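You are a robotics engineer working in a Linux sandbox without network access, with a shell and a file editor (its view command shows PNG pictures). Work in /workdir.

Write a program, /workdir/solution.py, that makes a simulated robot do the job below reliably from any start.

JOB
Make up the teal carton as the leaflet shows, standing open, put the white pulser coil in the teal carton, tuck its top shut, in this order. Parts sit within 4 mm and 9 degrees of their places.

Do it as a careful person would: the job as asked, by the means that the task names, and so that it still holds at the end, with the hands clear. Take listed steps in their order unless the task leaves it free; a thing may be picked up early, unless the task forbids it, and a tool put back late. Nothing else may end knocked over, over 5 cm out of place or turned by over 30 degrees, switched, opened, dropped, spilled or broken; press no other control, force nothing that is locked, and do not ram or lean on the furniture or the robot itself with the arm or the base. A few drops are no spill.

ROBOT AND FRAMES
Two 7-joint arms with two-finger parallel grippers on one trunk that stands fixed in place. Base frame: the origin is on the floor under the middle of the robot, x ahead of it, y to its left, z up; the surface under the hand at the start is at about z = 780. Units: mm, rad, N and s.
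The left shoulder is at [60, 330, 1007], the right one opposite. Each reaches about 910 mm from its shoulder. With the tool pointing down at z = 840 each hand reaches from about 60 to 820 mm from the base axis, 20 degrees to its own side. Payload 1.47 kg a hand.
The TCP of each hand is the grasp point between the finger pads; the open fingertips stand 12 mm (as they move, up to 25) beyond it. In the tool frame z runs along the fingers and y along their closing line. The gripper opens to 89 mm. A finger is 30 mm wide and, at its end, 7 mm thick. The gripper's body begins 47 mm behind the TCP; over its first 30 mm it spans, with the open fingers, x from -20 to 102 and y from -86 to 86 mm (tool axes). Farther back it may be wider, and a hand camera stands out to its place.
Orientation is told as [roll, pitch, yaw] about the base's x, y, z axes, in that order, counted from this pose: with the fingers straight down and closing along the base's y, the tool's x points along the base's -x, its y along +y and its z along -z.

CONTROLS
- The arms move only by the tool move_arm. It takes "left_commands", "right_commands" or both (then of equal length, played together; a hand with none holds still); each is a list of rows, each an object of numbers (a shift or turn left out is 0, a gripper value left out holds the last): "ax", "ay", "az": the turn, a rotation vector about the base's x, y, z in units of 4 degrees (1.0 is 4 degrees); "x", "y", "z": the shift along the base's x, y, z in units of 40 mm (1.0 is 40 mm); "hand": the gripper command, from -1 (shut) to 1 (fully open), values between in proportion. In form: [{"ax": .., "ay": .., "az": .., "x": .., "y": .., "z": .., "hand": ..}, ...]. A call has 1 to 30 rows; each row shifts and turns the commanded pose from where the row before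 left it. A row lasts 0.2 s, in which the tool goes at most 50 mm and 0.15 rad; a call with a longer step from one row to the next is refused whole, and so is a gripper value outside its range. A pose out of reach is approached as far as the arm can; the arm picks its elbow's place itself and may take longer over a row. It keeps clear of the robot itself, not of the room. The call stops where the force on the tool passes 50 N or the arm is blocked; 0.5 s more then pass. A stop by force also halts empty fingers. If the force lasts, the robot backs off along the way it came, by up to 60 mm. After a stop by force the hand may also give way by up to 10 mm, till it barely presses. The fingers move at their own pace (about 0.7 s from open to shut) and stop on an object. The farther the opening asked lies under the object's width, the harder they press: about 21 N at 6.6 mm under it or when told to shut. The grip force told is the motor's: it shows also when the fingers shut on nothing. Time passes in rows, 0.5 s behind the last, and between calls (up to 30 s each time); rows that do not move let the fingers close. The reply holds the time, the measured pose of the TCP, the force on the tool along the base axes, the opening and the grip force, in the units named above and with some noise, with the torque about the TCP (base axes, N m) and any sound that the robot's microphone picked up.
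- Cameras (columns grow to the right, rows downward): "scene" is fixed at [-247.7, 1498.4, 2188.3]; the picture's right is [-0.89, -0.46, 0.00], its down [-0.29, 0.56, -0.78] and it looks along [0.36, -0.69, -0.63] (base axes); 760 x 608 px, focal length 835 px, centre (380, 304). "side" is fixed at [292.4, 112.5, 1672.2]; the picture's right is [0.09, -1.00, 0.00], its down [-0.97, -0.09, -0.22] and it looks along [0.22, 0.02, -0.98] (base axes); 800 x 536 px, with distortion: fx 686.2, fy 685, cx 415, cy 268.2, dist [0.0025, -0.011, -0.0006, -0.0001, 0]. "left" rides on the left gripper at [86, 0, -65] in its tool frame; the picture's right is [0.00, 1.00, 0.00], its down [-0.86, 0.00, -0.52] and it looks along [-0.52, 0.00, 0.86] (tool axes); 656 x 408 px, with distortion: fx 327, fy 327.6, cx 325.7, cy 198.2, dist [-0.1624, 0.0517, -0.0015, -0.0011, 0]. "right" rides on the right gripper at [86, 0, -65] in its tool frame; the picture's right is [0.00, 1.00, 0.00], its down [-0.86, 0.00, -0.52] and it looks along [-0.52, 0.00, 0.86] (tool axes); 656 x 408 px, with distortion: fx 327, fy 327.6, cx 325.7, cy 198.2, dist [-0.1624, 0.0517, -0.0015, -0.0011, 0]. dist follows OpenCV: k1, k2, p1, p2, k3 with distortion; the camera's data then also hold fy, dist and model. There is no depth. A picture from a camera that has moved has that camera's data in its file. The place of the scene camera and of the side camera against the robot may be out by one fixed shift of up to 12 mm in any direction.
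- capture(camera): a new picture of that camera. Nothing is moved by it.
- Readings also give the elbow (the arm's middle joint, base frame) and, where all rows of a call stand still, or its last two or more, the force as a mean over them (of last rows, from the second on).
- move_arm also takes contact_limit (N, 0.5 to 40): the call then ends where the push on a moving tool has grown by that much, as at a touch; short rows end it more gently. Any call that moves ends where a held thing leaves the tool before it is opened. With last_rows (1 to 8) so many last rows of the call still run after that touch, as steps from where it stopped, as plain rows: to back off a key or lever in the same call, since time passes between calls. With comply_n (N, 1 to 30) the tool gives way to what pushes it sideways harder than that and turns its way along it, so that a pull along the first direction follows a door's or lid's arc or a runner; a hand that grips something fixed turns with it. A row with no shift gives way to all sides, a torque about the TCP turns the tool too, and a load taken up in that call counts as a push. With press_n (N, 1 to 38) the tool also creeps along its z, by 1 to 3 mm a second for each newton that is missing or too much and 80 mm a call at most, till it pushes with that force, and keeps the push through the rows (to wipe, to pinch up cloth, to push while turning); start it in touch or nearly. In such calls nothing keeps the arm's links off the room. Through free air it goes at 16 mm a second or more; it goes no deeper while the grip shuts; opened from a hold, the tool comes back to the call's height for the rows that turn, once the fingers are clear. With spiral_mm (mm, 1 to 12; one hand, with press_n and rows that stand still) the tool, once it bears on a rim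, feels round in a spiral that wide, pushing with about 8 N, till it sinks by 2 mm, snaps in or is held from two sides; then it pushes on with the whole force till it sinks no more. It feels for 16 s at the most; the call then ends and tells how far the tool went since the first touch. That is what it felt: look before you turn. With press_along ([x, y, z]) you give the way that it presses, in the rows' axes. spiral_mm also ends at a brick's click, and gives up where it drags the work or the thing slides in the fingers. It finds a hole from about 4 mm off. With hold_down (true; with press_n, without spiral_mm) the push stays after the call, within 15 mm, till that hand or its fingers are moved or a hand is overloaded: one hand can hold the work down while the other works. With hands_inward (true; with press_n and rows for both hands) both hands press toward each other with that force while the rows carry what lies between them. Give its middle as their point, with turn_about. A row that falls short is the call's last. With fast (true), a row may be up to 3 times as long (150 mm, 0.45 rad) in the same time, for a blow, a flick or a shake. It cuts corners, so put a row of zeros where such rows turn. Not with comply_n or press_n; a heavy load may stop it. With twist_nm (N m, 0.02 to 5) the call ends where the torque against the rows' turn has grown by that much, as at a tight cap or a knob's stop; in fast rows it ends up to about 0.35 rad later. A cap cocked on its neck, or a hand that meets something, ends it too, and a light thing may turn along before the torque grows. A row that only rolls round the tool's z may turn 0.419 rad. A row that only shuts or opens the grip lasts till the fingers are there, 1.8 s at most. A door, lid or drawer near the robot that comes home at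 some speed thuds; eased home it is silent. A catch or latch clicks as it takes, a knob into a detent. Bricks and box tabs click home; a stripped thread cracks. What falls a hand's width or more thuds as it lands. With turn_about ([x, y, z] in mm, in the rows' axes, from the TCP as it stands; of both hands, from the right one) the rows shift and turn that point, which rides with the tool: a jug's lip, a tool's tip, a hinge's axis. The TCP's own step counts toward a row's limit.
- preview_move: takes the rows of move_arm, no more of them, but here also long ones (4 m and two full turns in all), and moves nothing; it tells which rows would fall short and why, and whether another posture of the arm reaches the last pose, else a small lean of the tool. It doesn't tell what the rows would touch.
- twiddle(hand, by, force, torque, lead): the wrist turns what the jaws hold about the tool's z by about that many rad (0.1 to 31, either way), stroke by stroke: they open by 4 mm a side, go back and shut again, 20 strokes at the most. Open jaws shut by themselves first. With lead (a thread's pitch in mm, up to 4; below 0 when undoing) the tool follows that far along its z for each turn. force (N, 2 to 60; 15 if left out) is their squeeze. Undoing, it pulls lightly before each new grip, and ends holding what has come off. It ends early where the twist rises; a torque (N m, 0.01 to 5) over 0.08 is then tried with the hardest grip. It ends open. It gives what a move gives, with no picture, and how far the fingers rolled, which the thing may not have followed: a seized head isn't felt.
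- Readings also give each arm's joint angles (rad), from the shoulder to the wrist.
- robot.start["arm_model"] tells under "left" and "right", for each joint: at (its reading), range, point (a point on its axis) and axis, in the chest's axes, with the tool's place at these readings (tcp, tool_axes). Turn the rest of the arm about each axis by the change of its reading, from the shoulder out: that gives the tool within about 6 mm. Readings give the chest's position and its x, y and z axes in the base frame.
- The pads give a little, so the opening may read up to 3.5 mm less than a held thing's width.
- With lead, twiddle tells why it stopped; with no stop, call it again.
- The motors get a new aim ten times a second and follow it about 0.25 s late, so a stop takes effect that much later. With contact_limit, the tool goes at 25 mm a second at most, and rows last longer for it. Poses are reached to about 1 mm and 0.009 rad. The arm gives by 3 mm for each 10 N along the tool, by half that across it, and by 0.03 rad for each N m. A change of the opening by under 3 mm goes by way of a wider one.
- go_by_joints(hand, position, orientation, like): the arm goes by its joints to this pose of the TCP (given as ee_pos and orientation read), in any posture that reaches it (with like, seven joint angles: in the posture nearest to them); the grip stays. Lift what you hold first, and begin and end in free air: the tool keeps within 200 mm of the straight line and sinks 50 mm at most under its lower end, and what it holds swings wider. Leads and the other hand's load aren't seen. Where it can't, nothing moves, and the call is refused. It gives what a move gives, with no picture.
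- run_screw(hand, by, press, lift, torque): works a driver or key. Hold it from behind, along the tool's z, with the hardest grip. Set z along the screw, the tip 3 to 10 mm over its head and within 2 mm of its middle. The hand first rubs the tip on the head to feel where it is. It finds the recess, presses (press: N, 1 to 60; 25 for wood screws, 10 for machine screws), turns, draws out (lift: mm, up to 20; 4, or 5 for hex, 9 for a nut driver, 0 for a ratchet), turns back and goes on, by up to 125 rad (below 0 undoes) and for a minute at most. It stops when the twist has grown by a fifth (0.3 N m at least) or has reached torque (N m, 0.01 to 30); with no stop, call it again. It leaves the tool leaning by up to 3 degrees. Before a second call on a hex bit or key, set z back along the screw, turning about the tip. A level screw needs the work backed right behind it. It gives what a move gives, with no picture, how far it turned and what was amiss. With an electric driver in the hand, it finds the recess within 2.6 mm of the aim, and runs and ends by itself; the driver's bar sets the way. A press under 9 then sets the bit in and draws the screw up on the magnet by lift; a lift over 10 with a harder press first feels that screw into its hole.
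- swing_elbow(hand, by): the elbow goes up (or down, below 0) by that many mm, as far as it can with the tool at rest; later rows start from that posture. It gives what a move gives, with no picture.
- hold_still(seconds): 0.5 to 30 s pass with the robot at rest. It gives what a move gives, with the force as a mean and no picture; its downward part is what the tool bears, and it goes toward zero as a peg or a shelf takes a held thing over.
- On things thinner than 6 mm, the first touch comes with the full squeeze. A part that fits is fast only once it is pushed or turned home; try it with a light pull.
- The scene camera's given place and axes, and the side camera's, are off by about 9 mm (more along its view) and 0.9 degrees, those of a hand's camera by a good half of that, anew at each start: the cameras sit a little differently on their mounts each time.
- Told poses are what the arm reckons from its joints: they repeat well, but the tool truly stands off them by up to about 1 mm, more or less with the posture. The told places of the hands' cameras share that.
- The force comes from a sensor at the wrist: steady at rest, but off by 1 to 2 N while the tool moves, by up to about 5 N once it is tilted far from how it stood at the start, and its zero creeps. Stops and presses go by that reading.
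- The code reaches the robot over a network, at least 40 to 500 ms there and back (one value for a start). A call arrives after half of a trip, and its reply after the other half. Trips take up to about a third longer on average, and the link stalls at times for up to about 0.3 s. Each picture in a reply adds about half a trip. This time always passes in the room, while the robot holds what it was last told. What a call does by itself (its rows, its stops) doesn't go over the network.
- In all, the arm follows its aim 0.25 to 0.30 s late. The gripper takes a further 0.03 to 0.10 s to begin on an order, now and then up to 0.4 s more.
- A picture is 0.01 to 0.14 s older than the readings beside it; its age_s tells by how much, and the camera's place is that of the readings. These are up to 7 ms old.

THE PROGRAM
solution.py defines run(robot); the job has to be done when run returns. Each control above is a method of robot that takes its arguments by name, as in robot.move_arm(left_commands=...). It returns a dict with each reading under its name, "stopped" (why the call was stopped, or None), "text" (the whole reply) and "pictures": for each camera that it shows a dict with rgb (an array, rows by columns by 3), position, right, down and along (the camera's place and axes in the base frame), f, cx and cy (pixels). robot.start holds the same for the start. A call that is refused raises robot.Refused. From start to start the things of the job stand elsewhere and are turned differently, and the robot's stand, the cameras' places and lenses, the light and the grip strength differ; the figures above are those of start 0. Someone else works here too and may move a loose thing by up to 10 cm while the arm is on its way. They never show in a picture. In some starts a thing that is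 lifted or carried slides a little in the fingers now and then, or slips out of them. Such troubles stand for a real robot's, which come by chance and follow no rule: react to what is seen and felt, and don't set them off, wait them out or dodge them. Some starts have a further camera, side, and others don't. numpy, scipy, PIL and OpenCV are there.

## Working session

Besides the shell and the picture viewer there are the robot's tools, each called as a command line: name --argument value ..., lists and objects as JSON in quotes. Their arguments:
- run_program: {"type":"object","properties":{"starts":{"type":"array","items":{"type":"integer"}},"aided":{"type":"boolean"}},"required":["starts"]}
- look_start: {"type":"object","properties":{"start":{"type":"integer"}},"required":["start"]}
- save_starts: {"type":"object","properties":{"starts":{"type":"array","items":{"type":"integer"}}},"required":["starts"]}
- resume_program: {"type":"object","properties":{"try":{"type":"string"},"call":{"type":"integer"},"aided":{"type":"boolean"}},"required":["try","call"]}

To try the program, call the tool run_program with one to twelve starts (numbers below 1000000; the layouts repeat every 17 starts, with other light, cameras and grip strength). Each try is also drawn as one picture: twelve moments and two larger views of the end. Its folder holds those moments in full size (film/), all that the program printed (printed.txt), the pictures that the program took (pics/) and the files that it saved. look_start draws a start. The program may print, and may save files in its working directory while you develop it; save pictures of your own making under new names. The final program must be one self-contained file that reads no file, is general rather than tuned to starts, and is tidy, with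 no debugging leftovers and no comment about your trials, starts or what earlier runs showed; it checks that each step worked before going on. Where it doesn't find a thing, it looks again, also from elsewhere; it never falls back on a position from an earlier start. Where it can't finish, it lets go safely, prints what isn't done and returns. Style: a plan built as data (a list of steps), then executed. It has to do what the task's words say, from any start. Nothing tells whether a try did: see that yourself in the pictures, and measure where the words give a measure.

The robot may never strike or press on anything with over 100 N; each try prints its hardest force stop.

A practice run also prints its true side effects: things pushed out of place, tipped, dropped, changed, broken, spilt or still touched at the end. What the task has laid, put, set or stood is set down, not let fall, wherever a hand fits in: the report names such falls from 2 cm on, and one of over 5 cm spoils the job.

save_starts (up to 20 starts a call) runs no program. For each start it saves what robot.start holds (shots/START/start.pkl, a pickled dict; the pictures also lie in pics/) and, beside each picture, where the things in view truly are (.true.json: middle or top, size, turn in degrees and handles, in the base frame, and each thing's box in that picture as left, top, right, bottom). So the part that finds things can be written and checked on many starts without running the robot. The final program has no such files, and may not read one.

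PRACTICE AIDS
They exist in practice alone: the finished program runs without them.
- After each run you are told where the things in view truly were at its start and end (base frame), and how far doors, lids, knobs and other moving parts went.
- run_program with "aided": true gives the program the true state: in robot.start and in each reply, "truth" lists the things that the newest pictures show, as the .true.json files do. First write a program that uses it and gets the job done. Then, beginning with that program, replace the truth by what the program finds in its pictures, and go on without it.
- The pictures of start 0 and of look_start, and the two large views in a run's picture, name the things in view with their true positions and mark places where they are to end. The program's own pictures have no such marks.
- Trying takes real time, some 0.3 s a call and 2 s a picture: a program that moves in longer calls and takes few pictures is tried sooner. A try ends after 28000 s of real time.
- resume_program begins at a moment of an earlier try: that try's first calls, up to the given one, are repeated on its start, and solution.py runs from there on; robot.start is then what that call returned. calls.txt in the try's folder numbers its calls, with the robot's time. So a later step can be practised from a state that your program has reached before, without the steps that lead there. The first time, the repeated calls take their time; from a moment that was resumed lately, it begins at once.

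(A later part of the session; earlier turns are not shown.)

View /workdir/v/a.png

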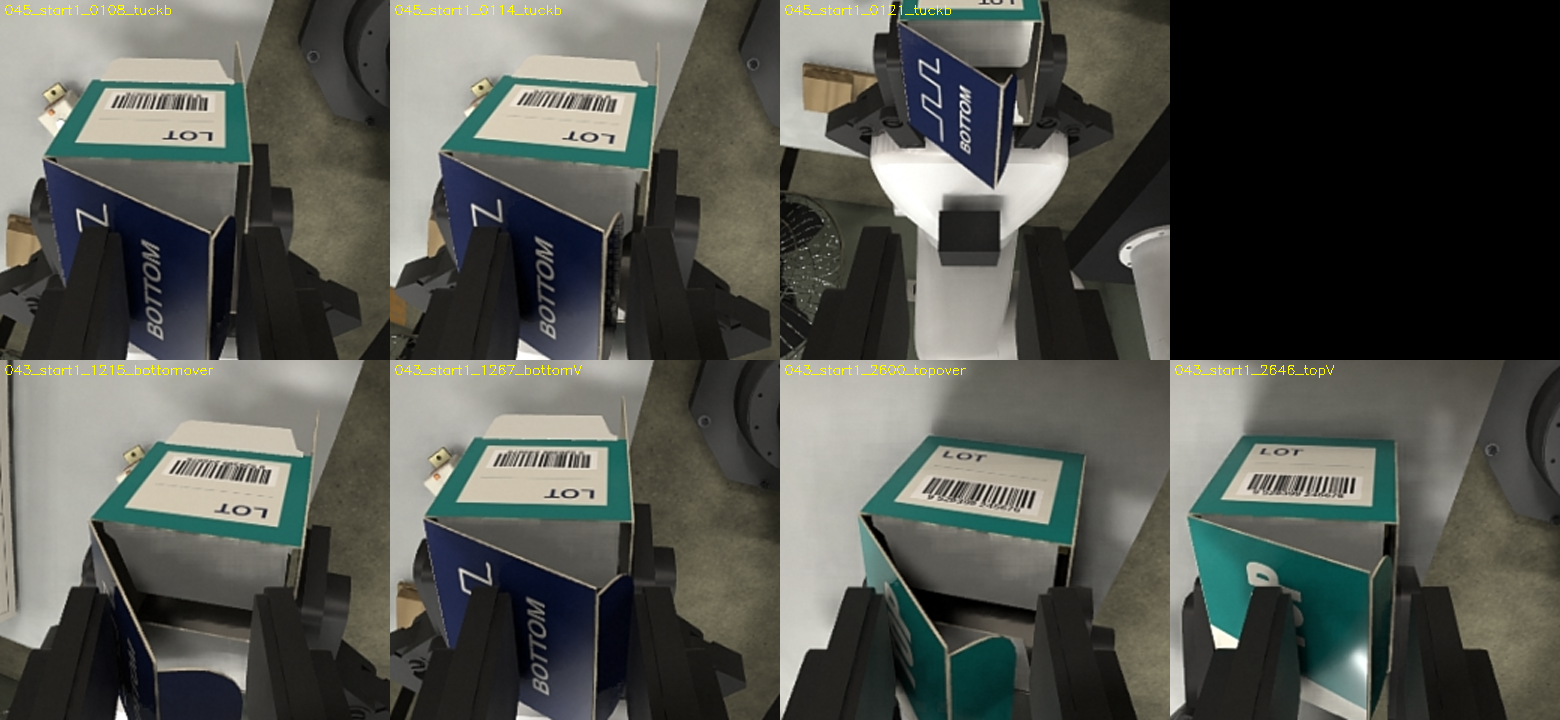

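```bash
cd /workdir && wc -l src/*.py && cat src/a_geom.py src/b_arm.py
```

```text
  122 src/a_geom.py
  127 src/b_arm.py
  321 src/c_see.py
  514 src/d_job.py
   55 src/e_plan.py
   71 src/z_dev.py
 1210 total
"""Make up a reverse tuck end carton, put the pulser coil in and tuck the top shut.

The left hand opens the flat blank and holds the carton, the right hand works its flaps.

Carton frame: origin in the middle, x toward the front (the panel with the bottom lid),
y toward the top, z toward the side that the left hand comes from.
End frame: origin in the middle of an opening, z out of it, x from the lid's hinge toward
the side where the tuck goes in, y away from the left hand.
Units: mm, degrees and N.
"""
import re
from collections import Counter, namedtuple
from dataclasses import dataclass, replace
from itertools import chain, islice, product

import cv2
import numpy as np
from scipy.spatial.transform import Rotation

TABLE = 780.0            # height of the table
SIDE = 44.0              # the carton is a cube
HALF = SIDE / 2
LID, TUCK, FLAP = 43.0, 13.3, 21.4
CARD = 0.3               # half the thickness of the card
REST = 16.5              # the blank lies this high on its rest
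COIL_TOP = 17.7          # height of the coil's white block
PIN, PIN_TOP = 9.7, 19.0  # its copper pins: how far from the middle, how high
OPEN = 88.8              # widest opening of a gripper
MOUNT_DOUBT = (3, 3, 8, 0.4, 0.4, 0.4)   # how far a hand camera may sit off its told place
X, Y, Z = np.eye(3)


class Setback(Exception):
    """A step did not work; the plan goes on at the step named, or tries this one again."""

    def __init__(self, what, back_to=None):
        super().__init__(what)
        self.back_to = back_to


# ---------------------------------------------------------------- geometry

def unit(v):
    v = np.asarray(v, float)
    return v / np.linalg.norm(v)


def rot(axis, degrees):
    return cv2.Rodrigues(unit(axis) * np.radians(degrees))[0]


def rotvec(R):
    return Rotation.from_matrix(R).as_rotvec()


def pose(R=np.eye(3), p=(0, 0, 0)):
    T = np.eye(4)
    T[:3, :3], T[:3, 3] = R, p
    return T


def frame(z, x):
    z = unit(z)
    x = unit(x - z * (x @ z))
    return np.column_stack([x, np.cross(z, x), z])


def inv(T):
    return pose(T[:3, :3].T, -T[:3, :3].T @ T[:3, 3])


def apply(T, points):
    return np.asarray(points, float) @ T[:3, :3].T + T[:3, 3]


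def shift(T, by):
    return pose(T[:3, :3], T[:3, 3] + by)


def nudge(change):
    """The motion given by a shift and a rotation vector in degrees."""
    return pose(cv2.Rodrigues(np.radians(change[3:6]))[0], change[:3])


def about(point, axis, degrees):
    """The motion that turns things about a line."""
    R = rot(axis, degrees)
    return pose(R, point - R @ point)


def heading(v):
    return np.degrees(np.arctan2(v[1], v[0]))


def wrap(angle, period=360.0):
    return (angle + period / 2) % period - period / 2


def down(yaw):
    """Fingers straight down, the camera on the side that yaw points to."""
    return frame(-Z, rot(Z, yaw) @ X)


def level(K):
    """The frame on the table under a lying carton, with y toward its top."""
    return pose(rot(Z, heading(K[:3, 1]) - 90), [*K[:2, 3], TABLE])


def finger_length(gap):
    """How far the fingertips stand beyond the TCP; the fingers swing on parallel links."""
    return np.sqrt(55.0 ** 2 - (gap / 2 - 9) ** 2) - 30.04


def tips(F, R, point, gap, finger=0):
    """Waypoint with the fingertips at a point of the frame F: their middle (finger 0), or the
    inner edge of the finger on the tool's +y (1) or -y (-1) side."""
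    tcp = np.asarray(point, float) - R[:, 2] * finger_length(gap) - R[:, 1] * finger * gap / 2
    return F @ pose(R, tcp), gap


BASE = pose()
ENDS = {"bottom": pose(frame(-Y, -X), -HALF * Y), "top": pose(frame(Y, X), HALF * Y)}


# ---------------------------------------------------------------- the arms

class Link:
    """The robot and its newest readings."""

    def __init__(self, robot):
        self.robot = robot
        self.reading = robot.start

    def call(self, control, **arguments):
        try:
            self.reading = getattr(self.robot, control)(**arguments)
        except self.robot.Refused as refusal:
            raise Setback(f"{control} was refused: {refusal}") from refusal
        return self.reading["stopped"]

    def wait(self, seconds):
        self.call("hold_still", seconds=seconds)


class Arm:
    """One arm. Waypoints are poses of the TCP, or pairs of a pose and an opening."""

    def __init__(self, link, side):
        self.link, self.side = link, side
        self.aim = self.pose
        self.opening = self.gap
        self.mount = np.zeros(6)       # how the camera sits off its told place
        self.clicked = False
        self.load = 0                  # width of the thing held

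    def read(self, name):
        return self.link.reading[f"{self.side}_{name}"]

    @property
    def pose(self):
        turn = Rotation.from_euler("xyz", self.read("orientation")).as_matrix()
        return pose(turn @ down(180), self.read("ee_pos"))

    @property
    def gap(self):
        return self.read("finger_gap")

    @property
    def force(self):
        return np.array(self.read("contact_force"))

    def look(self):
        return View(self.link.robot.capture(camera=self.side)["pictures"][self.side], self.mount)

    def rows(self, waypoints, step, turn):
        """Rows of move_arm along the waypoints, each with the pose and opening it ends at."""
        rows, T, gap = [], self.aim, self.opening
        for waypoint in waypoints:
            goal, goal_gap = waypoint if isinstance(waypoint, tuple) else (waypoint, gap)
            way, spin = goal[:3, 3] - T[:3, 3], rotvec(goal[:3, :3] @ T[:3, :3].T)
            n = int(np.ceil(max(np.linalg.norm(way) / step, np.linalg.norm(spin) / turn, 1)))
            values = np.r_[way / 40, np.degrees(spin) / 4] / n
            for part in np.arange(1, n + 1) / n:
                row = dict(zip(("x", "y", "z", "ax", "ay", "az"), values.tolist()))
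                opening = gap + (goal_gap - gap) * part
                if goal_gap != gap:
                    row["hand"] = self.command(opening)
                there = pose(cv2.Rodrigues(spin * part)[0] @ T[:3, :3], T[:3, 3] + way * part)
                rows.append((row, there, opening))
            T, gap = goal, goal_gap
        return rows

    @staticmethod
    def command(gap):
        return float(np.clip(gap / 44.5 - 1, -1, 1))

    def attempt(self, *waypoints, step=40, turn=0.13, **options):
        """Go along the waypoints; returns why the arm stopped short, or None."""
        rows = self.rows(waypoints, step, turn)
        while rows:
            batch = rows[:30]
            stopped = self.send([row for row, _, _ in batch], **options)
            if not stopped:
                _, self.aim, self.opening = batch[-1]
                rows = rows[30:]
                if np.linalg.norm((self.pose - self.aim)[:3, 3]) < 6:
                    continue
                stopped = "it fell short"
            self.aim = self.pose
            row = re.search(r"row (\d+)", stopped)
            if "held thing left" not in stopped or not row:
                return stopped
            # Flaps that slip off the fingers cause this stop too; a real loss shows in the opening.
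            if self.load and self.gap < self.load - 3:
                return stopped
            rest = rows[min(int(row.group(1)), len(rows)) - 1:]
            rows = self.rows([(T, gap) for _, T, gap in rest], step, turn)
        return None

    def send(self, rows, **options):
        stopped = self.link.call("move_arm", **{f"{self.side}_commands": rows}, **options)
        self.clicked |= "click" in self.link.reading["text"]
        return stopped

    def move(self, *waypoints, **options):
        stopped = self.attempt(*waypoints, **options)
        if stopped:
            raise Setback(f"the {self.side} arm stopped: {stopped}")

    def hover(self, *waypoints, **options):
        """Move to a place in free air, and count what follows from where the tool truly is."""
        self.move(*waypoints, **options)
        self.aim = self.pose

    def back_off(self, distance, **options):
        self.hover(shift(self.aim, -self.aim[:3, 2] * distance), **options)

    def grip(self, gap):
        self.send([{"hand": self.command(gap)}])
        self.opening = gap

    def swing(self, T, posture):
        """Go to a pose high in free air by the joints, in about the posture given."""
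        angles = Rotation.from_matrix(T[:3, :3] @ down(180).T).as_euler("xyz")
        stopped = self.link.call("go_by_joints", hand=self.side, position=T[:3, 3].tolist(),
                                 orientation=angles.tolist(), like=list(posture))
        self.aim = self.pose
        if stopped:
            raise Setback(f"the {self.side} arm stopped: {stopped}")
```

```bash
cd /workdir && cat src/d_job.py
```

```text
# ---------------------------------------------------------------- the job

def holder_grip(pitch, tip):
    """The left TCP in the carton frame: fingers on front and back, the hand pitched toward the top."""
    return tips(BASE, rot(X, -pitch) @ frame(-Z, Y), tip, SIDE)[0]


def across(lean=0, away=0):
    """The right hand in an end frame, closing across the lid's hinge; it leans toward the
    tuck's side and away from the left hand."""
    return rot(X, -away) @ frame(rot(Y, lean) @ -Z, Y)


def facing(point, distance, yaw, lean=0, aside=0):
    """A hand that points at a place from that far, leaning toward its camera's side and across."""
    R = rot(Z, yaw) @ rot(Y, lean) @ rot(X, aside) @ down(0)
    return pose(R, point - R @ (25, 0, distance))


ALONG = frame(-Z, -X)                  # the right hand closing along the lid's hinge
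CARRY, STEADY = holder_grip(15, (0, -2, -4)), holder_grip(25, (0, -2, 9))
STATION = 170                          # the carton is made up this high over its spot
SHOULDER = {"left": np.array([60, 330]), "right": np.array([60, -330])}
PARKING = {"left": (pose(down(0), (380, 380, 1110)), (0.3, 0.15, 0.05, 2.0, 0.0, 1.0, 0.4)),
           "right": (pose(down(0), (400, -300, 1100)), (0.7, 0.2, 0.0, 1.6, 0.0, 1.3, 0.5))}


class Job:
    def __init__(self, robot):
        self.link = Link(robot)
        self.left, self.right = Arm(self.link, "left"), Arm(self.link, "right")
        self.views = [View(robot.start["pictures"][arm.side], arm.mount)
                      for arm in (self.right, self.left) if arm.side in robot.start["pictures"]]
        self.carton = None             # as last seen
        self.rest = self.table = self.coil = self.spot = None
        self.grip = CARRY              # the left TCP in the carton frame
        self.E = None                  # the end being worked on

    def park(self, arm):
        arm.hover(shift(arm.aim, (0, 0, max(1000 - arm.aim[2, 3], 0))))
        arm.swing(*PARKING[arm.side])

    def look_around(self):
        """Pictures of the table from one place after another."""
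        self.park(self.right)
        for yaw, place in ((0, (530, -20)), (30, (520, 170)), (-20, (560, -140)), (-70, (520, 30))):
            self.right.hover(facing(np.r_[place, TABLE], 215, yaw, -22, 15 * (place[1] > 100)))
            yield self.right.look()

    # ------------------------------------------------------------ finding things

    def find_blank(self):
        for view in chain(self.views, self.look_around()):
            matches = [search(view, [lying(place, yaw, 6) for yaw in range(0, 360, 10)], 24, 4)
                       for place in patches(view, TABLE + REST)]
            score, blank = max(matches, key=lambda match: match[0], default=(0, None))
            if score > 0.45:
                self.carton, share = fit([view], blank, (1, 5, 5, 6, 0, 0, 0, 3))
                if share > 0.6:
                    self.park(self.left)
                    return
        raise Setback("the flat carton is not in sight")

    def calibrate(self, arm, poses):
        """Solve the place of a hand's camera, and that of the blank, from several views of it."""
        views = []
        for T in poses:
            arm.hover(T)
            views.append(arm.look())
        blank, share = fit(views, self.carton, (0.5, 12, 12, 4, 1, 1, 1, 3), arm.mount, reach=40)
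        if share < 0.6:
            arm.mount[:] = 0
            self.views = []
            self.park(arm)
            raise Setback("the flat carton is not where it was", "find the blank")
        self.carton = blank
        return views

    def survey(self):
        place, arm = self.carton.K[:3, 3], self.right
        toward = heading(place[:2] - SHOULDER["right"])
        self.park(arm)
        way = rot(Z, toward) @ rot(Y, -30) @ -Z
        poses = [pose(frame(way, rot(Z, toward + yaw) @ X), place - 150 * way) for yaw in (-95, -10, 75)]
        self.calibrate(arm, poses)
        self.rest = level(self.carton.K)
        self.park(arm)
        views = self.views[:1] + list(islice(self.look_around(), 2))
        self.table = TableMap(views, place)
        self.find_coil(views)
        self.choose_spot()
        self.park(arm)

    def find_coil(self, views=()):
        """Pick out likely places in wide views, and look at each from close by."""
        arm, seen = self.right, []
        for view in chain(views, self.look_around()):
            for score, F in spot_coil(view, pose(p=(550, 0, TABLE + PIN_TOP)), 330, 12):
                place = F[:3, 3]
                if score < 0.06 or self.table.at(self.table.to_edge, place)[0] < 15:
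                    continue
                if all(np.linalg.norm(place - other) > 25 for other in seen):
                    seen.append(place)
                    toward = heading(place[:2] - SHOULDER["right"])
                    arm.hover(facing(place, 135, toward, -18))
                    score, F = spot_coil(arm.look(), pose(p=place), 30)[0]
                    if score > 0.14:
                        self.coil = F
                        return
        raise Setback("the coil is not in sight")

    def choose_spot(self):
        """The place for the carton that leaves both hands the most room, near the rest."""
        def lack(have, need):
            return np.maximum(need - have, 0)

        places = np.array([(x, y, TABLE) for x in range(455, 720, 6) for y in range(-250, 250, 6)])
        rest = apply(self.rest, [(x, y, 0) for x in (-40, 0, 45) for y in (-22, 22)])
        table, options = self.table, []
        for yaw in (-8, -2, 5, 14, 23):
            R = rot(Z, yaw)
            near = (np.r_[rest, [self.coil[:3, 3]]] - places[:, None]) @ R
            apart = np.linalg.norm(near[..., :2], axis=2)
            lane = np.hypot(lack(55, abs(near[..., 0])), lack(70, abs(near[..., 1] - 90)))
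            cost = 5 * lack(table.at(table.to_edge, places), 40)
            for side, reach in (("right", 632), ("left", 750)):
                cost += 5 * lack(reach, np.linalg.norm(places[:, :2] - SHOULDER[side], axis=1))
            for behind, need in ((-80, 64), (0, 112), (100, 80), (200, 45), (300, 15)):
                cost += 2 * lack(table.at(table.to_tall, places + R @ Y * behind), need)
            cost += 3 * lack(apart[:, :-1].min(1), 75) + 3 * lack(lane[:, :-1].min(1), 8)
            cost += 2 * lack(apart[:, -1], 95) + 2 * lack(lane[:, -1], 22)
            cost += 1.5 * lack(self.coil_grips(places, R @ X)[1].max(0), 18)
            cost += 0.03 * np.linalg.norm(places - self.rest[:3, 3], axis=1) + 0.1 * abs(yaw - 12)
            options.append((cost.min(), pose(R, places[cost.argmin()])))
        self.spot = min(options, key=lambda option: option[0])[1]

    # ------------------------------------------------------------ opening the blank

    def sight_blank(self):
        place, yaw = self.carton.K[:3, 3], heading(self.carton.K[:3, 1])
        self.park(self.left)
        self.calibrate(self.left, [facing(place, 115, turn, lean)
                                   for turn, lean in ((yaw - 170, -18), (yaw - 85, -18), (yaw, 12), (yaw, -15))])

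    def open_blank(self):
        """Squeeze the blank by its folded edges and bend it past square, so that it stays open."""
        arm, R = self.left, down(90)

        def near_finger(x, z, lean):
            return tips(W, rot(Y, -lean) @ R, (x, 0, z), OPEN, -1)

        def both(x, z, lean, gap):
            leaning = rot(Y, -lean) @ R
            return tips(W, leaning, np.array([x, 0, z]) + 10.5 * leaning[:, 2], gap)

        W = level(self.carton.K)
        arm.hover(near_finger(-48, 90, 12), near_finger(-48, 40, 12))
        for last in (False, True):
            blank, share = fit([arm.look()], self.carton, (1, 4, 4, 3, 1, 1, 3, 3))
            if share < 0.4 or np.linalg.norm((blank.K - self.carton.K)[:3, 3]) > 4:
                self.views = []
                raise Setback("the flat carton has moved", "find the blank")
            if not last:
                arm.move(near_finger(-48, 8, 12), step=5, contact_limit=3)
        arm.move(near_finger(-40, 8, 12), near_finger(-40, 8, 3.5), near_finger(-40, 10, -2.5), step=5, turn=0.03)
        arm.grip(37)
        arm.attempt(both(26, 58.5, 8, 37), step=30, turn=0.1)
        arm.attempt(both(18.8, 54.6, 22, 37), step=10)
        self.link.wait(1)
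        arm.move(both(19, 50, 22, 48), both(17, 46, 20, 58), both(14, 44, 12, 68), both(14, 44, 0, 76),
                 step=10, turn=0.05)
        self.link.wait(1)
        self.carton = lying(apply(W, (14, 0, 0)), heading(W[:3, 0]), 90)
        arm.hover(shift(arm.aim, 45 * Z))

    def lift_tube(self):
        arm = self.left
        place, yaw = self.carton.K[:3, 3], heading(self.carton.K[:3, 1]) - 90
        views = []
        for aside in (-28, 0):
            arm.hover((facing(place, 95, yaw + 90, 10, aside), 76))
            views.append(arm.look())
        guesses = [lying(place, yaw + turn, corner) for turn in (-16, -8, 0, 8, 16) for corner in (6, 30, 50, 70, 90, 110)]
        tube = search(views[0], guesses, 30, 3)[1]
        self.carton, share = fit(views, tube, (5, 5, 3, 2, 10, 5, 12, 6, 0, 6))
        if share < 0.5 or abs(self.carton.corner - 90) > 25:
            self.views = []
            raise Setback("the carton has not stayed open", "find the blank")
        T = pose(rot(Z, heading(self.carton.K[:3, 1]) - 90), self.carton.K[:3, 3]) @ CARRY
        arm.move(shift(T, 25 * Z), T, step=15)
        self.take_hold(CARRY)
        arm.move(shift(T, 40 * Z), step=10)
        station = shift(self.spot, STATION * Z) @ pose(rot(X, -90))
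        arm.hover(shift(T, 90 * Z), station @ CARRY)

    # ------------------------------------------------------------ the carton in the left hand

    def take_hold(self, grip):
        self.left.grip(38)
        self.grip, self.left.load = grip, SIDE - 1
        if not SIDE - 4 < self.left.gap < SIDE + 4:
            raise Setback("the left hand has not got the carton")

    @property
    def held(self):
        """Where the carton should be, going by the left hand."""
        return self.left.pose @ inv(self.grip)

    def inspect(self, end, doubt=(1.5, 3, 3, 3, 1, 1, 4)):
        """Look at the held carton's label side; returns the view, and how far the carton is off its place."""
        arm, K = self.right, self.held
        arm.hover(tips(K @ ENDS[end], across(away=20), (0, 15, 80), arm.opening))
        view = arm.look()
        self.carton, share = fit([view], replace(self.carton, K=K), doubt)
        if share < 0.4:
            raise Setback("the carton is not seen in the left hand")
        off = inv(K) @ self.carton.K
        return view, off[:3, 3], np.degrees(rotvec(off[:3, :3]))

    def reseat(self, end, grip, pinch):
        """Take the carton by its sides, and let the left hand grip it anew: that squares it."""
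        left, right = self.left, self.right
        K = self.held
        seen = apply(inv(K), self.carton.K[:3, 3])
        E = K @ pose(p=seen * (0, 1, 1)) @ ENDS[end]
        right.hover(tips(E, ALONG, (0, 0, 75), 60))
        right.move(tips(E, ALONG, (0, 0, 30), 60), tips(E, ALONG, (0, 0, -8.5), SIDE)[0], step=15)
        right.grip(pinch)
        left.grip(54)
        right.move(tips(left.pose @ inv(grip) @ ENDS[end], ALONG, (0, 0, -8.5), SIDE)[0], step=3, turn=0.05)
        try:
            self.take_hold(grip)
        finally:
            right.grip(58)
            right.back_off(85, step=20)

    def square(self):
        self.right.hover(tips(self.held @ ENDS["bottom"], across(away=20), (0, 60, 120), 60))
        self.inspect("bottom", (1.5, 5, 5, 6, 1, 1, 10))
        self.reseat("bottom", CARRY, 43)
        self.carton = replace(self.carton, corner=90)
        _, off, turn = self.inspect("bottom")
        if abs(self.carton.corner - 90) > 2.5 or abs(off).max() > 3 or abs(turn).max() > 4:
            raise Setback("the carton is not square in the hand")

    def turn_over(self):
        left, right = self.left, self.right
        self.reseat("bottom", STEADY, 41)
        right.hover(shift(right.aim, (0, -120, 40)))
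        left.hover(left.aim @ pose(rot(Z, 90)), shift(self.upright, (STATION - HALF - 1) * Z) @ STEADY)

    def check_hold(self):
        _, off, turn = self.inspect("top")
        if abs(off).max() > 2.5 or abs(turn).max() > 3.5:
            self.reseat("top", STEADY, 41)
            raise Setback("the carton had slid in the fingers")

    @property
    def upright(self):
        return self.spot @ pose(frame(Y, -X), (HALF + 1) * Z)

    def stand(self):
        left, right = self.left, self.right
        T = self.upright @ self.grip
        right.hover(shift(right.aim, (0, -90, 20)))
        left.hover(shift(T, 25 * Z))
        left.move(shift(T, 6 * Z), step=10)
        left.attempt(shift(T, -6 * Z), step=1, contact_limit=2.5)
        self.carton = replace(self.carton, K=self.upright)
        self.let_go()
        self.sight_standing()

    def let_go(self):
        left = self.left
        left.load = 0
        left.grip(62)
        left.back_off(45, step=15)
        left.hover(shift(left.aim, -90 * left.aim[:3, 2] + 30 * Z))

    def sight_standing(self):
        """Measure the free carton with both cameras; returns the two views."""
        arm, K = self.right, self.carton.K
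        arm.hover(tips(K @ ENDS["top"], across(away=10), (0, 10, 75), arm.opening))
        views = [arm.look(), self.left.look()]
        carton, share = fit(views, self.carton, (4, 1, 4, 0.5, 5, 0.5))
        if share < 0.5:
            raise Setback("the carton does not stand where it was put")
        self.carton = carton
        return views

    def steady(self):
        left = self.left
        self.sight_standing()
        T = self.carton.K @ STEADY
        left.hover((shift(T, -50 * T[:3, 2]), 62))
        left.move(T, step=10)
        self.take_hold(STEADY)
        self.inspect("top", (1.5, 1, 3, 1, 1, 1))

    # ------------------------------------------------------------ the flaps of one end

    def trace(self, *stops, step):
        """Lead the right hand's fingertips through stops of lean, x, z, opening and finger."""
        self.right.move(*[tips(self.E, across(lean), (x, 0, z), gap, finger)
                          for lean, x, z, gap, finger in stops], step=step, turn=0.08)

    @property
    def fingertip(self):
        """The inner edge of the fingertip on the tuck's side, in the end frame."""
        arm = self.right
        return apply(inv(self.E) @ arm.pose, (0, arm.gap / 2, finger_length(arm.gap)))

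    def settle(self, x, z, within, lean=10):
        """Bring that fingertip to a place; the arm follows short moves only in steps."""
        for _ in range(5):
            self.right.hover(tips(self.E, across(lean), (x, 0, z), self.right.gap, 1)[0], step=4)
            miss = abs(self.fingertip - (x, 0, z))
            if miss[0] < within and miss[2] < 2 * within:
                return

    def crease(self, end):
        """Take the tuck between the fingers and swing the lid back under it, which bends the tuck in."""
        arm, hinge = self.right, np.array([-HALF, 0, 0.5])
        self.E = E = self.carton.K @ ENDS[end]
        arm.hover(tips(E, across(), hinge + 75 * Z, 16))
        arm.move(tips(E, across(), hinge + 45 * Z, 16), step=10)
        arm.grip(6.5)
        path = ((-12, 8, 6), (-25, 15, 6), (-38, 22, 6), (-50, 27, 5), (-61, 30, 3))
        arm.move(*[tips(E, across(lean), hinge + rot(Y, lid) @ Z * LID - across(lean) @ (0, aside, 2), 6.5, -1)
                   for lid, lean, aside in path], step=5)
        arm.grip(16)
        arm.back_off(50, step=8)
        arm.hover(tips(E, across(), (-45, -15, 85), 16))
        self.carton = folds(arm.look(), self.carton, end)

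    def lay_back(self):
        """Bend the top lid far back, out of the coil's and the fingers' way."""
        self.trace((22, -8, 60, 6.5, -1), (22, -12, 20, 6.5, -1), step=20)
        self.trace((22, -28, 12, 6.5, -1), (10, -38, 6, 6.5, -1), (-2, -43, 0.3, 6.5, -1), step=4)
        self.link.wait(2)
        self.trace((10, -38, 6, 6.5, -1), (22, -22, 16, 6.5, -1), (10, -10, 65, 16, -1), step=10)
        self.carton = replace(self.carton, top=(-60, *self.carton.top[1:]))

    def feel(self, end):
        """Touch the rim and the wall that the tuck must pass, to know them within half a millimetre."""
        arm = self.right
        self.E = self.carton.K @ ENDS[end]

        def touch(x, z, way, stiffness, lean):
            self.settle(x, z, 0.5, lean)
            rest, push = arm.force, self.E[:3, :3] @ way
            for _ in range(10):
                arm.move(shift(arm.aim, push), step=2)
                if (rest - arm.force) @ push > 1.3:
                    self.link.wait(0.5)
                    return self.fingertip - way * ((rest - arm.force) @ push) / stiffness
            raise Setback("the carton's rim is not felt")

        self.trace((10, 14, 60, 24, 1), (10, 20, 25, 24, 1), step=25)
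        arm.grip(24)
        self.E = self.E @ pose(p=(touch(20, 4, -Z, 2.1, 10)[2] - 0.6) * Z)
        self.trace((10, 20, 3, 24, 1), (0, 27, 3, 24, 1), step=5)
        self.E = self.E @ pose(p=(touch(27, -3.2, -X, 1.7, 0)[0] - 23) * X)
        self.trace((0, 26, -3, 24, 1), (5, 26, 10, 24, 1), (10, 14, 60, 24, 1), step=15)

    def pinch_flaps(self):
        """Sweep both bottom dust flaps inward at once, and press them flat."""
        arm, E = self.right, self.E
        arm.hover(tips(E, ALONG, (3, 0, 60), 58))
        arm.move(tips(E, ALONG, (3, 0, 9), 58), step=15)
        arm.grip(8)
        arm.move(tips(E, ALONG, (3, 0, 2), 8), tips(E, ALONG, (3, 0, -0.3), 8), step=4)
        self.link.wait(2)
        arm.hover(tips(E, ALONG, (3, 0, 65), 8), step=15)
        self.carton = replace(self.carton, bottom=(*self.carton.bottom[:2], 60))

    def push_flaps(self):
        """Fold the top dust flaps one by one with a corner of the shut fingers."""
        arm = self.right

        def corner(away, y, z, side):
            R = across(away=away)
            return tips(self.E, R, np.array([2, y, z]) + side * 15 * R[:, 0], 8)

        arm.hover(corner(0, 28, 45, 1), step=20)
        arm.move(corner(0, 28, 14, 1), step=10)
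        arm.move(corner(0, 16, 11, 1), corner(0, 8, 6, 1), corner(0, 3, 0, 1), step=3)
        self.link.wait(1)
        arm.move(corner(0, 3, 35, 1), corner(35, -28, 32, -1), step=20)
        arm.move(corner(35, -28, 16, -1), step=6)
        arm.move(corner(35, -18, 13, -1), corner(35, -11, 7, -1), corner(35, -8, -1.5, -1), step=3)
        self.link.wait(2)
        arm.hover(corner(35, -8, 30, -1), tips(self.E, across(), (0, 0, 65), 8), step=15)
        self.carton = replace(self.carton, top=(*self.carton.top[:2], 60))

    def tuck(self, end):
        """One finger holds the dust flaps down while the other brings the lid over; then the first
        is a funnel for the tuck, set further in until the tuck finds the opening."""
        arm = self.right
        self.trace((6, 14, 60, 86, 1), step=25)
        arm.grip(86)
        self.trace((6, 14, 3, 86, 1), step=8)
        self.trace((15, 14, 3, 30.5, 1), step=3)
        self.trace((13, -4, 22, 30.5, -1), (10, 0, 16.5, 34, -1), (3, -1, 10.8, 34, -1), step=4)
        self.trace((3, -1.3, 10.8, 29, -1), (3, -1.5, 10.8, 24, -1), step=2)
        arm.grip(24)
        arm.clicked = False
        for x in np.arange(21.2, 18, -0.55):
            self.settle(x, 6.2, 0.35)
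            rest = arm.force[2]
            arm.move(shift(arm.aim, (1.5 - self.fingertip[2]) * Z), step=1.5)
            if arm.force[2] - rest < 1.3:
                arm.move(tips(self.E, across(5), (x + 0.3, 0, 1.5), 24, 1), step=1.5, turn=0.03)
                if arm.force[2] - rest < 1.3:
                    break
            arm.move(tips(self.E, across(10), (x, 0, 6.2), 24, 1), step=3)
        self.trace((5, 25, 2, 24, 1), (3, 5, 4, 24, -1), (0, 6, 1, 24, -1), step=2)
        self.trace((0, 8, 60, 24, -1), step=15)
        self.carton = replace(self.carton, **{end: (90, 90, 90)})
        view = self.inspect(end, (1.5, 1.5, 2, 2, 1, 1, 2))[0]
        beyond = view.flatten(view.ink, self.carton.K @ ENDS[end] @ pose(p=(HALF + 7, 0, 1)), 4, 1)
        if not arm.clicked or beyond.mean() > 0.3:
            raise Setback("the tuck has not gone in", "give up")

    # ------------------------------------------------------------ the coil

    def coil_grips(self, middles, toward_lid):
        """Ways to take the coil by its ends, as yaw and lean, and the room that each leaves
        beside a carton standing at each of these places."""
        def distance(points, others):
            return np.linalg.norm((points[:, None] - others)[..., :2], axis=2).min(0)

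        first = wrap(heading(self.coil[:3, 0]) + 90 + 30, 180) - 30
        ways, rooms = [(yaw, lean) for lean in (0, -12) for yaw in (first, first + 180) if yaw < 175], []
        for yaw, lean in ways:
            T = pose(rot(Z, yaw) @ rot(Y, lean) @ down(0), self.coil[:3, 3])
            fingers = apply(T, [(0, y, 0) for y in (-38, -15, 15, 38)])
            body = apply(T, [(102, 0, -62), (60, 0, -62), (0, 60, -62), (0, -60, -62)])
            room = np.minimum(distance(fingers, middles) - 50,
                              distance(np.r_[fingers, body], middles + 45 * toward_lid) - 44)
            clear = self.table.at(self.table.to_tall, body).min() - 8
            rooms.append(np.minimum(room, min(2 * clear, 20)) + 0.4 * lean - 0.01 * abs(yaw + 70))
        return ways, np.array(rooms)

    def pick_coil(self):
        arm = self.right
        arm.hover(shift(arm.aim, 25 * Z))
        ways, rooms = self.coil_grips(self.carton.K[None, :3, 3], -self.carton.K[:3, 0])
        yaw, self.lean = ways[rooms.argmax()]
        R = rot(Z, yaw) @ rot(Y, self.lean) @ down(0)
        floor = self.coil[:3, 3] - PIN_TOP * Z
        self.turn_to(yaw, tips(BASE, R, floor + 110 * Z, 40))
        for height, slack in ((50, 8), (9, 2.5)):
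            stopped = arm.attempt(tips(BASE, R, floor + height * Z, 40), step=12, contact_limit=4 if height < 20 else 40)
            score, F = spot_coil(arm.look(), self.coil, 30)[0]
            off = inv(self.coil) @ F
            if score < 0.14:
                arm.hover(shift(arm.aim, 90 * Z))
                self.turn_to(0, pose(down(0), arm.aim[:3, 3] + 40 * Z))
                self.find_coil()
                raise Setback("the coil has been moved")
            self.coil = F
            floor = F[:3, 3] - PIN_TOP * Z
            if stopped or np.linalg.norm(off[:3, 3]) > slack or abs(wrap(heading(off[:3, 0]), 180)) > 10:
                arm.hover(shift(arm.aim, 70 * Z))
                raise Setback("the coil is not between the fingers")
        arm.grip(14)
        if abs(arm.gap - 22) > 3:
            raise Setback("the fingers have missed the coil")
        arm.load = 22
        arm.hover(shift(arm.aim, 30 * Z), shift(arm.aim, 85 * Z))

    def turn_to(self, yaw, waypoint):
        """Bring the right hand to a waypoint, turning the way that its wrist allows."""
        arm, T = self.right, waypoint[0] if isinstance(waypoint, tuple) else waypoint
        now = wrap(heading(arm.aim[:3, 0]) - 30) + 30
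        between = [pose(down((now + yaw) / 2), (arm.aim + T)[:3, 3] / 2)] if abs(now - yaw) > 150 else []
        arm.hover(*between, waypoint)

    def put_coil(self):
        arm, E = self.right, self.carton.K @ ENDS["top"]
        R = across(away=self.lean)
        self.turn_to(heading(E[:3, 1]), tips(E, R, (0, 0, 55), 22.7)[0])
        pins = pose(p=apply(arm.pose, finger_length(22.7) * Z) + (PIN_TOP - 9) * Z)
        score, F = spot_coil(arm.look(), pins, 12)[0]
        if score < 0.14 or arm.gap < 19:
            raise Setback("the coil is not in the fingers", "give up")
        slid = E[:3, 1] @ (F - pins)[:3, 3]
        for height in (30, 20):
            arm.hover(tips(E, R, (0, -slid, height), 22.7)[0], step=15)
        arm.attempt(tips(E, R, (0, -slid, -4.5), 22.7)[0], step=4, contact_limit=3)
        arm.load = 0
        arm.grip(27)
        arm.hover(shift(arm.aim, 25 * Z), shift(arm.aim, 70 * Z), step=8)
        arm.hover(tips(E, across(), (0, -30, 60), 27))
        score, F = spot_coil(arm.look(), pose(p=E[:3, 3] * (1, 1, 0) + (TABLE + PIN_TOP + 2) * Z), 12)[0]
        self.coil = F
        if score < 0.08:
            raise Setback("the coil is not seen in the carton", "give up")

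    def finish(self):
        self.let_go()
        self.sight_standing()
        self.right.hover(shift(self.right.aim, 60 * Z))

    def clear_hands(self):
        arm = self.right
        if not arm.load:
            arm.attempt(shift(arm.pose, 60 * Z), step=15)

    def give_up(self):
        pass
```

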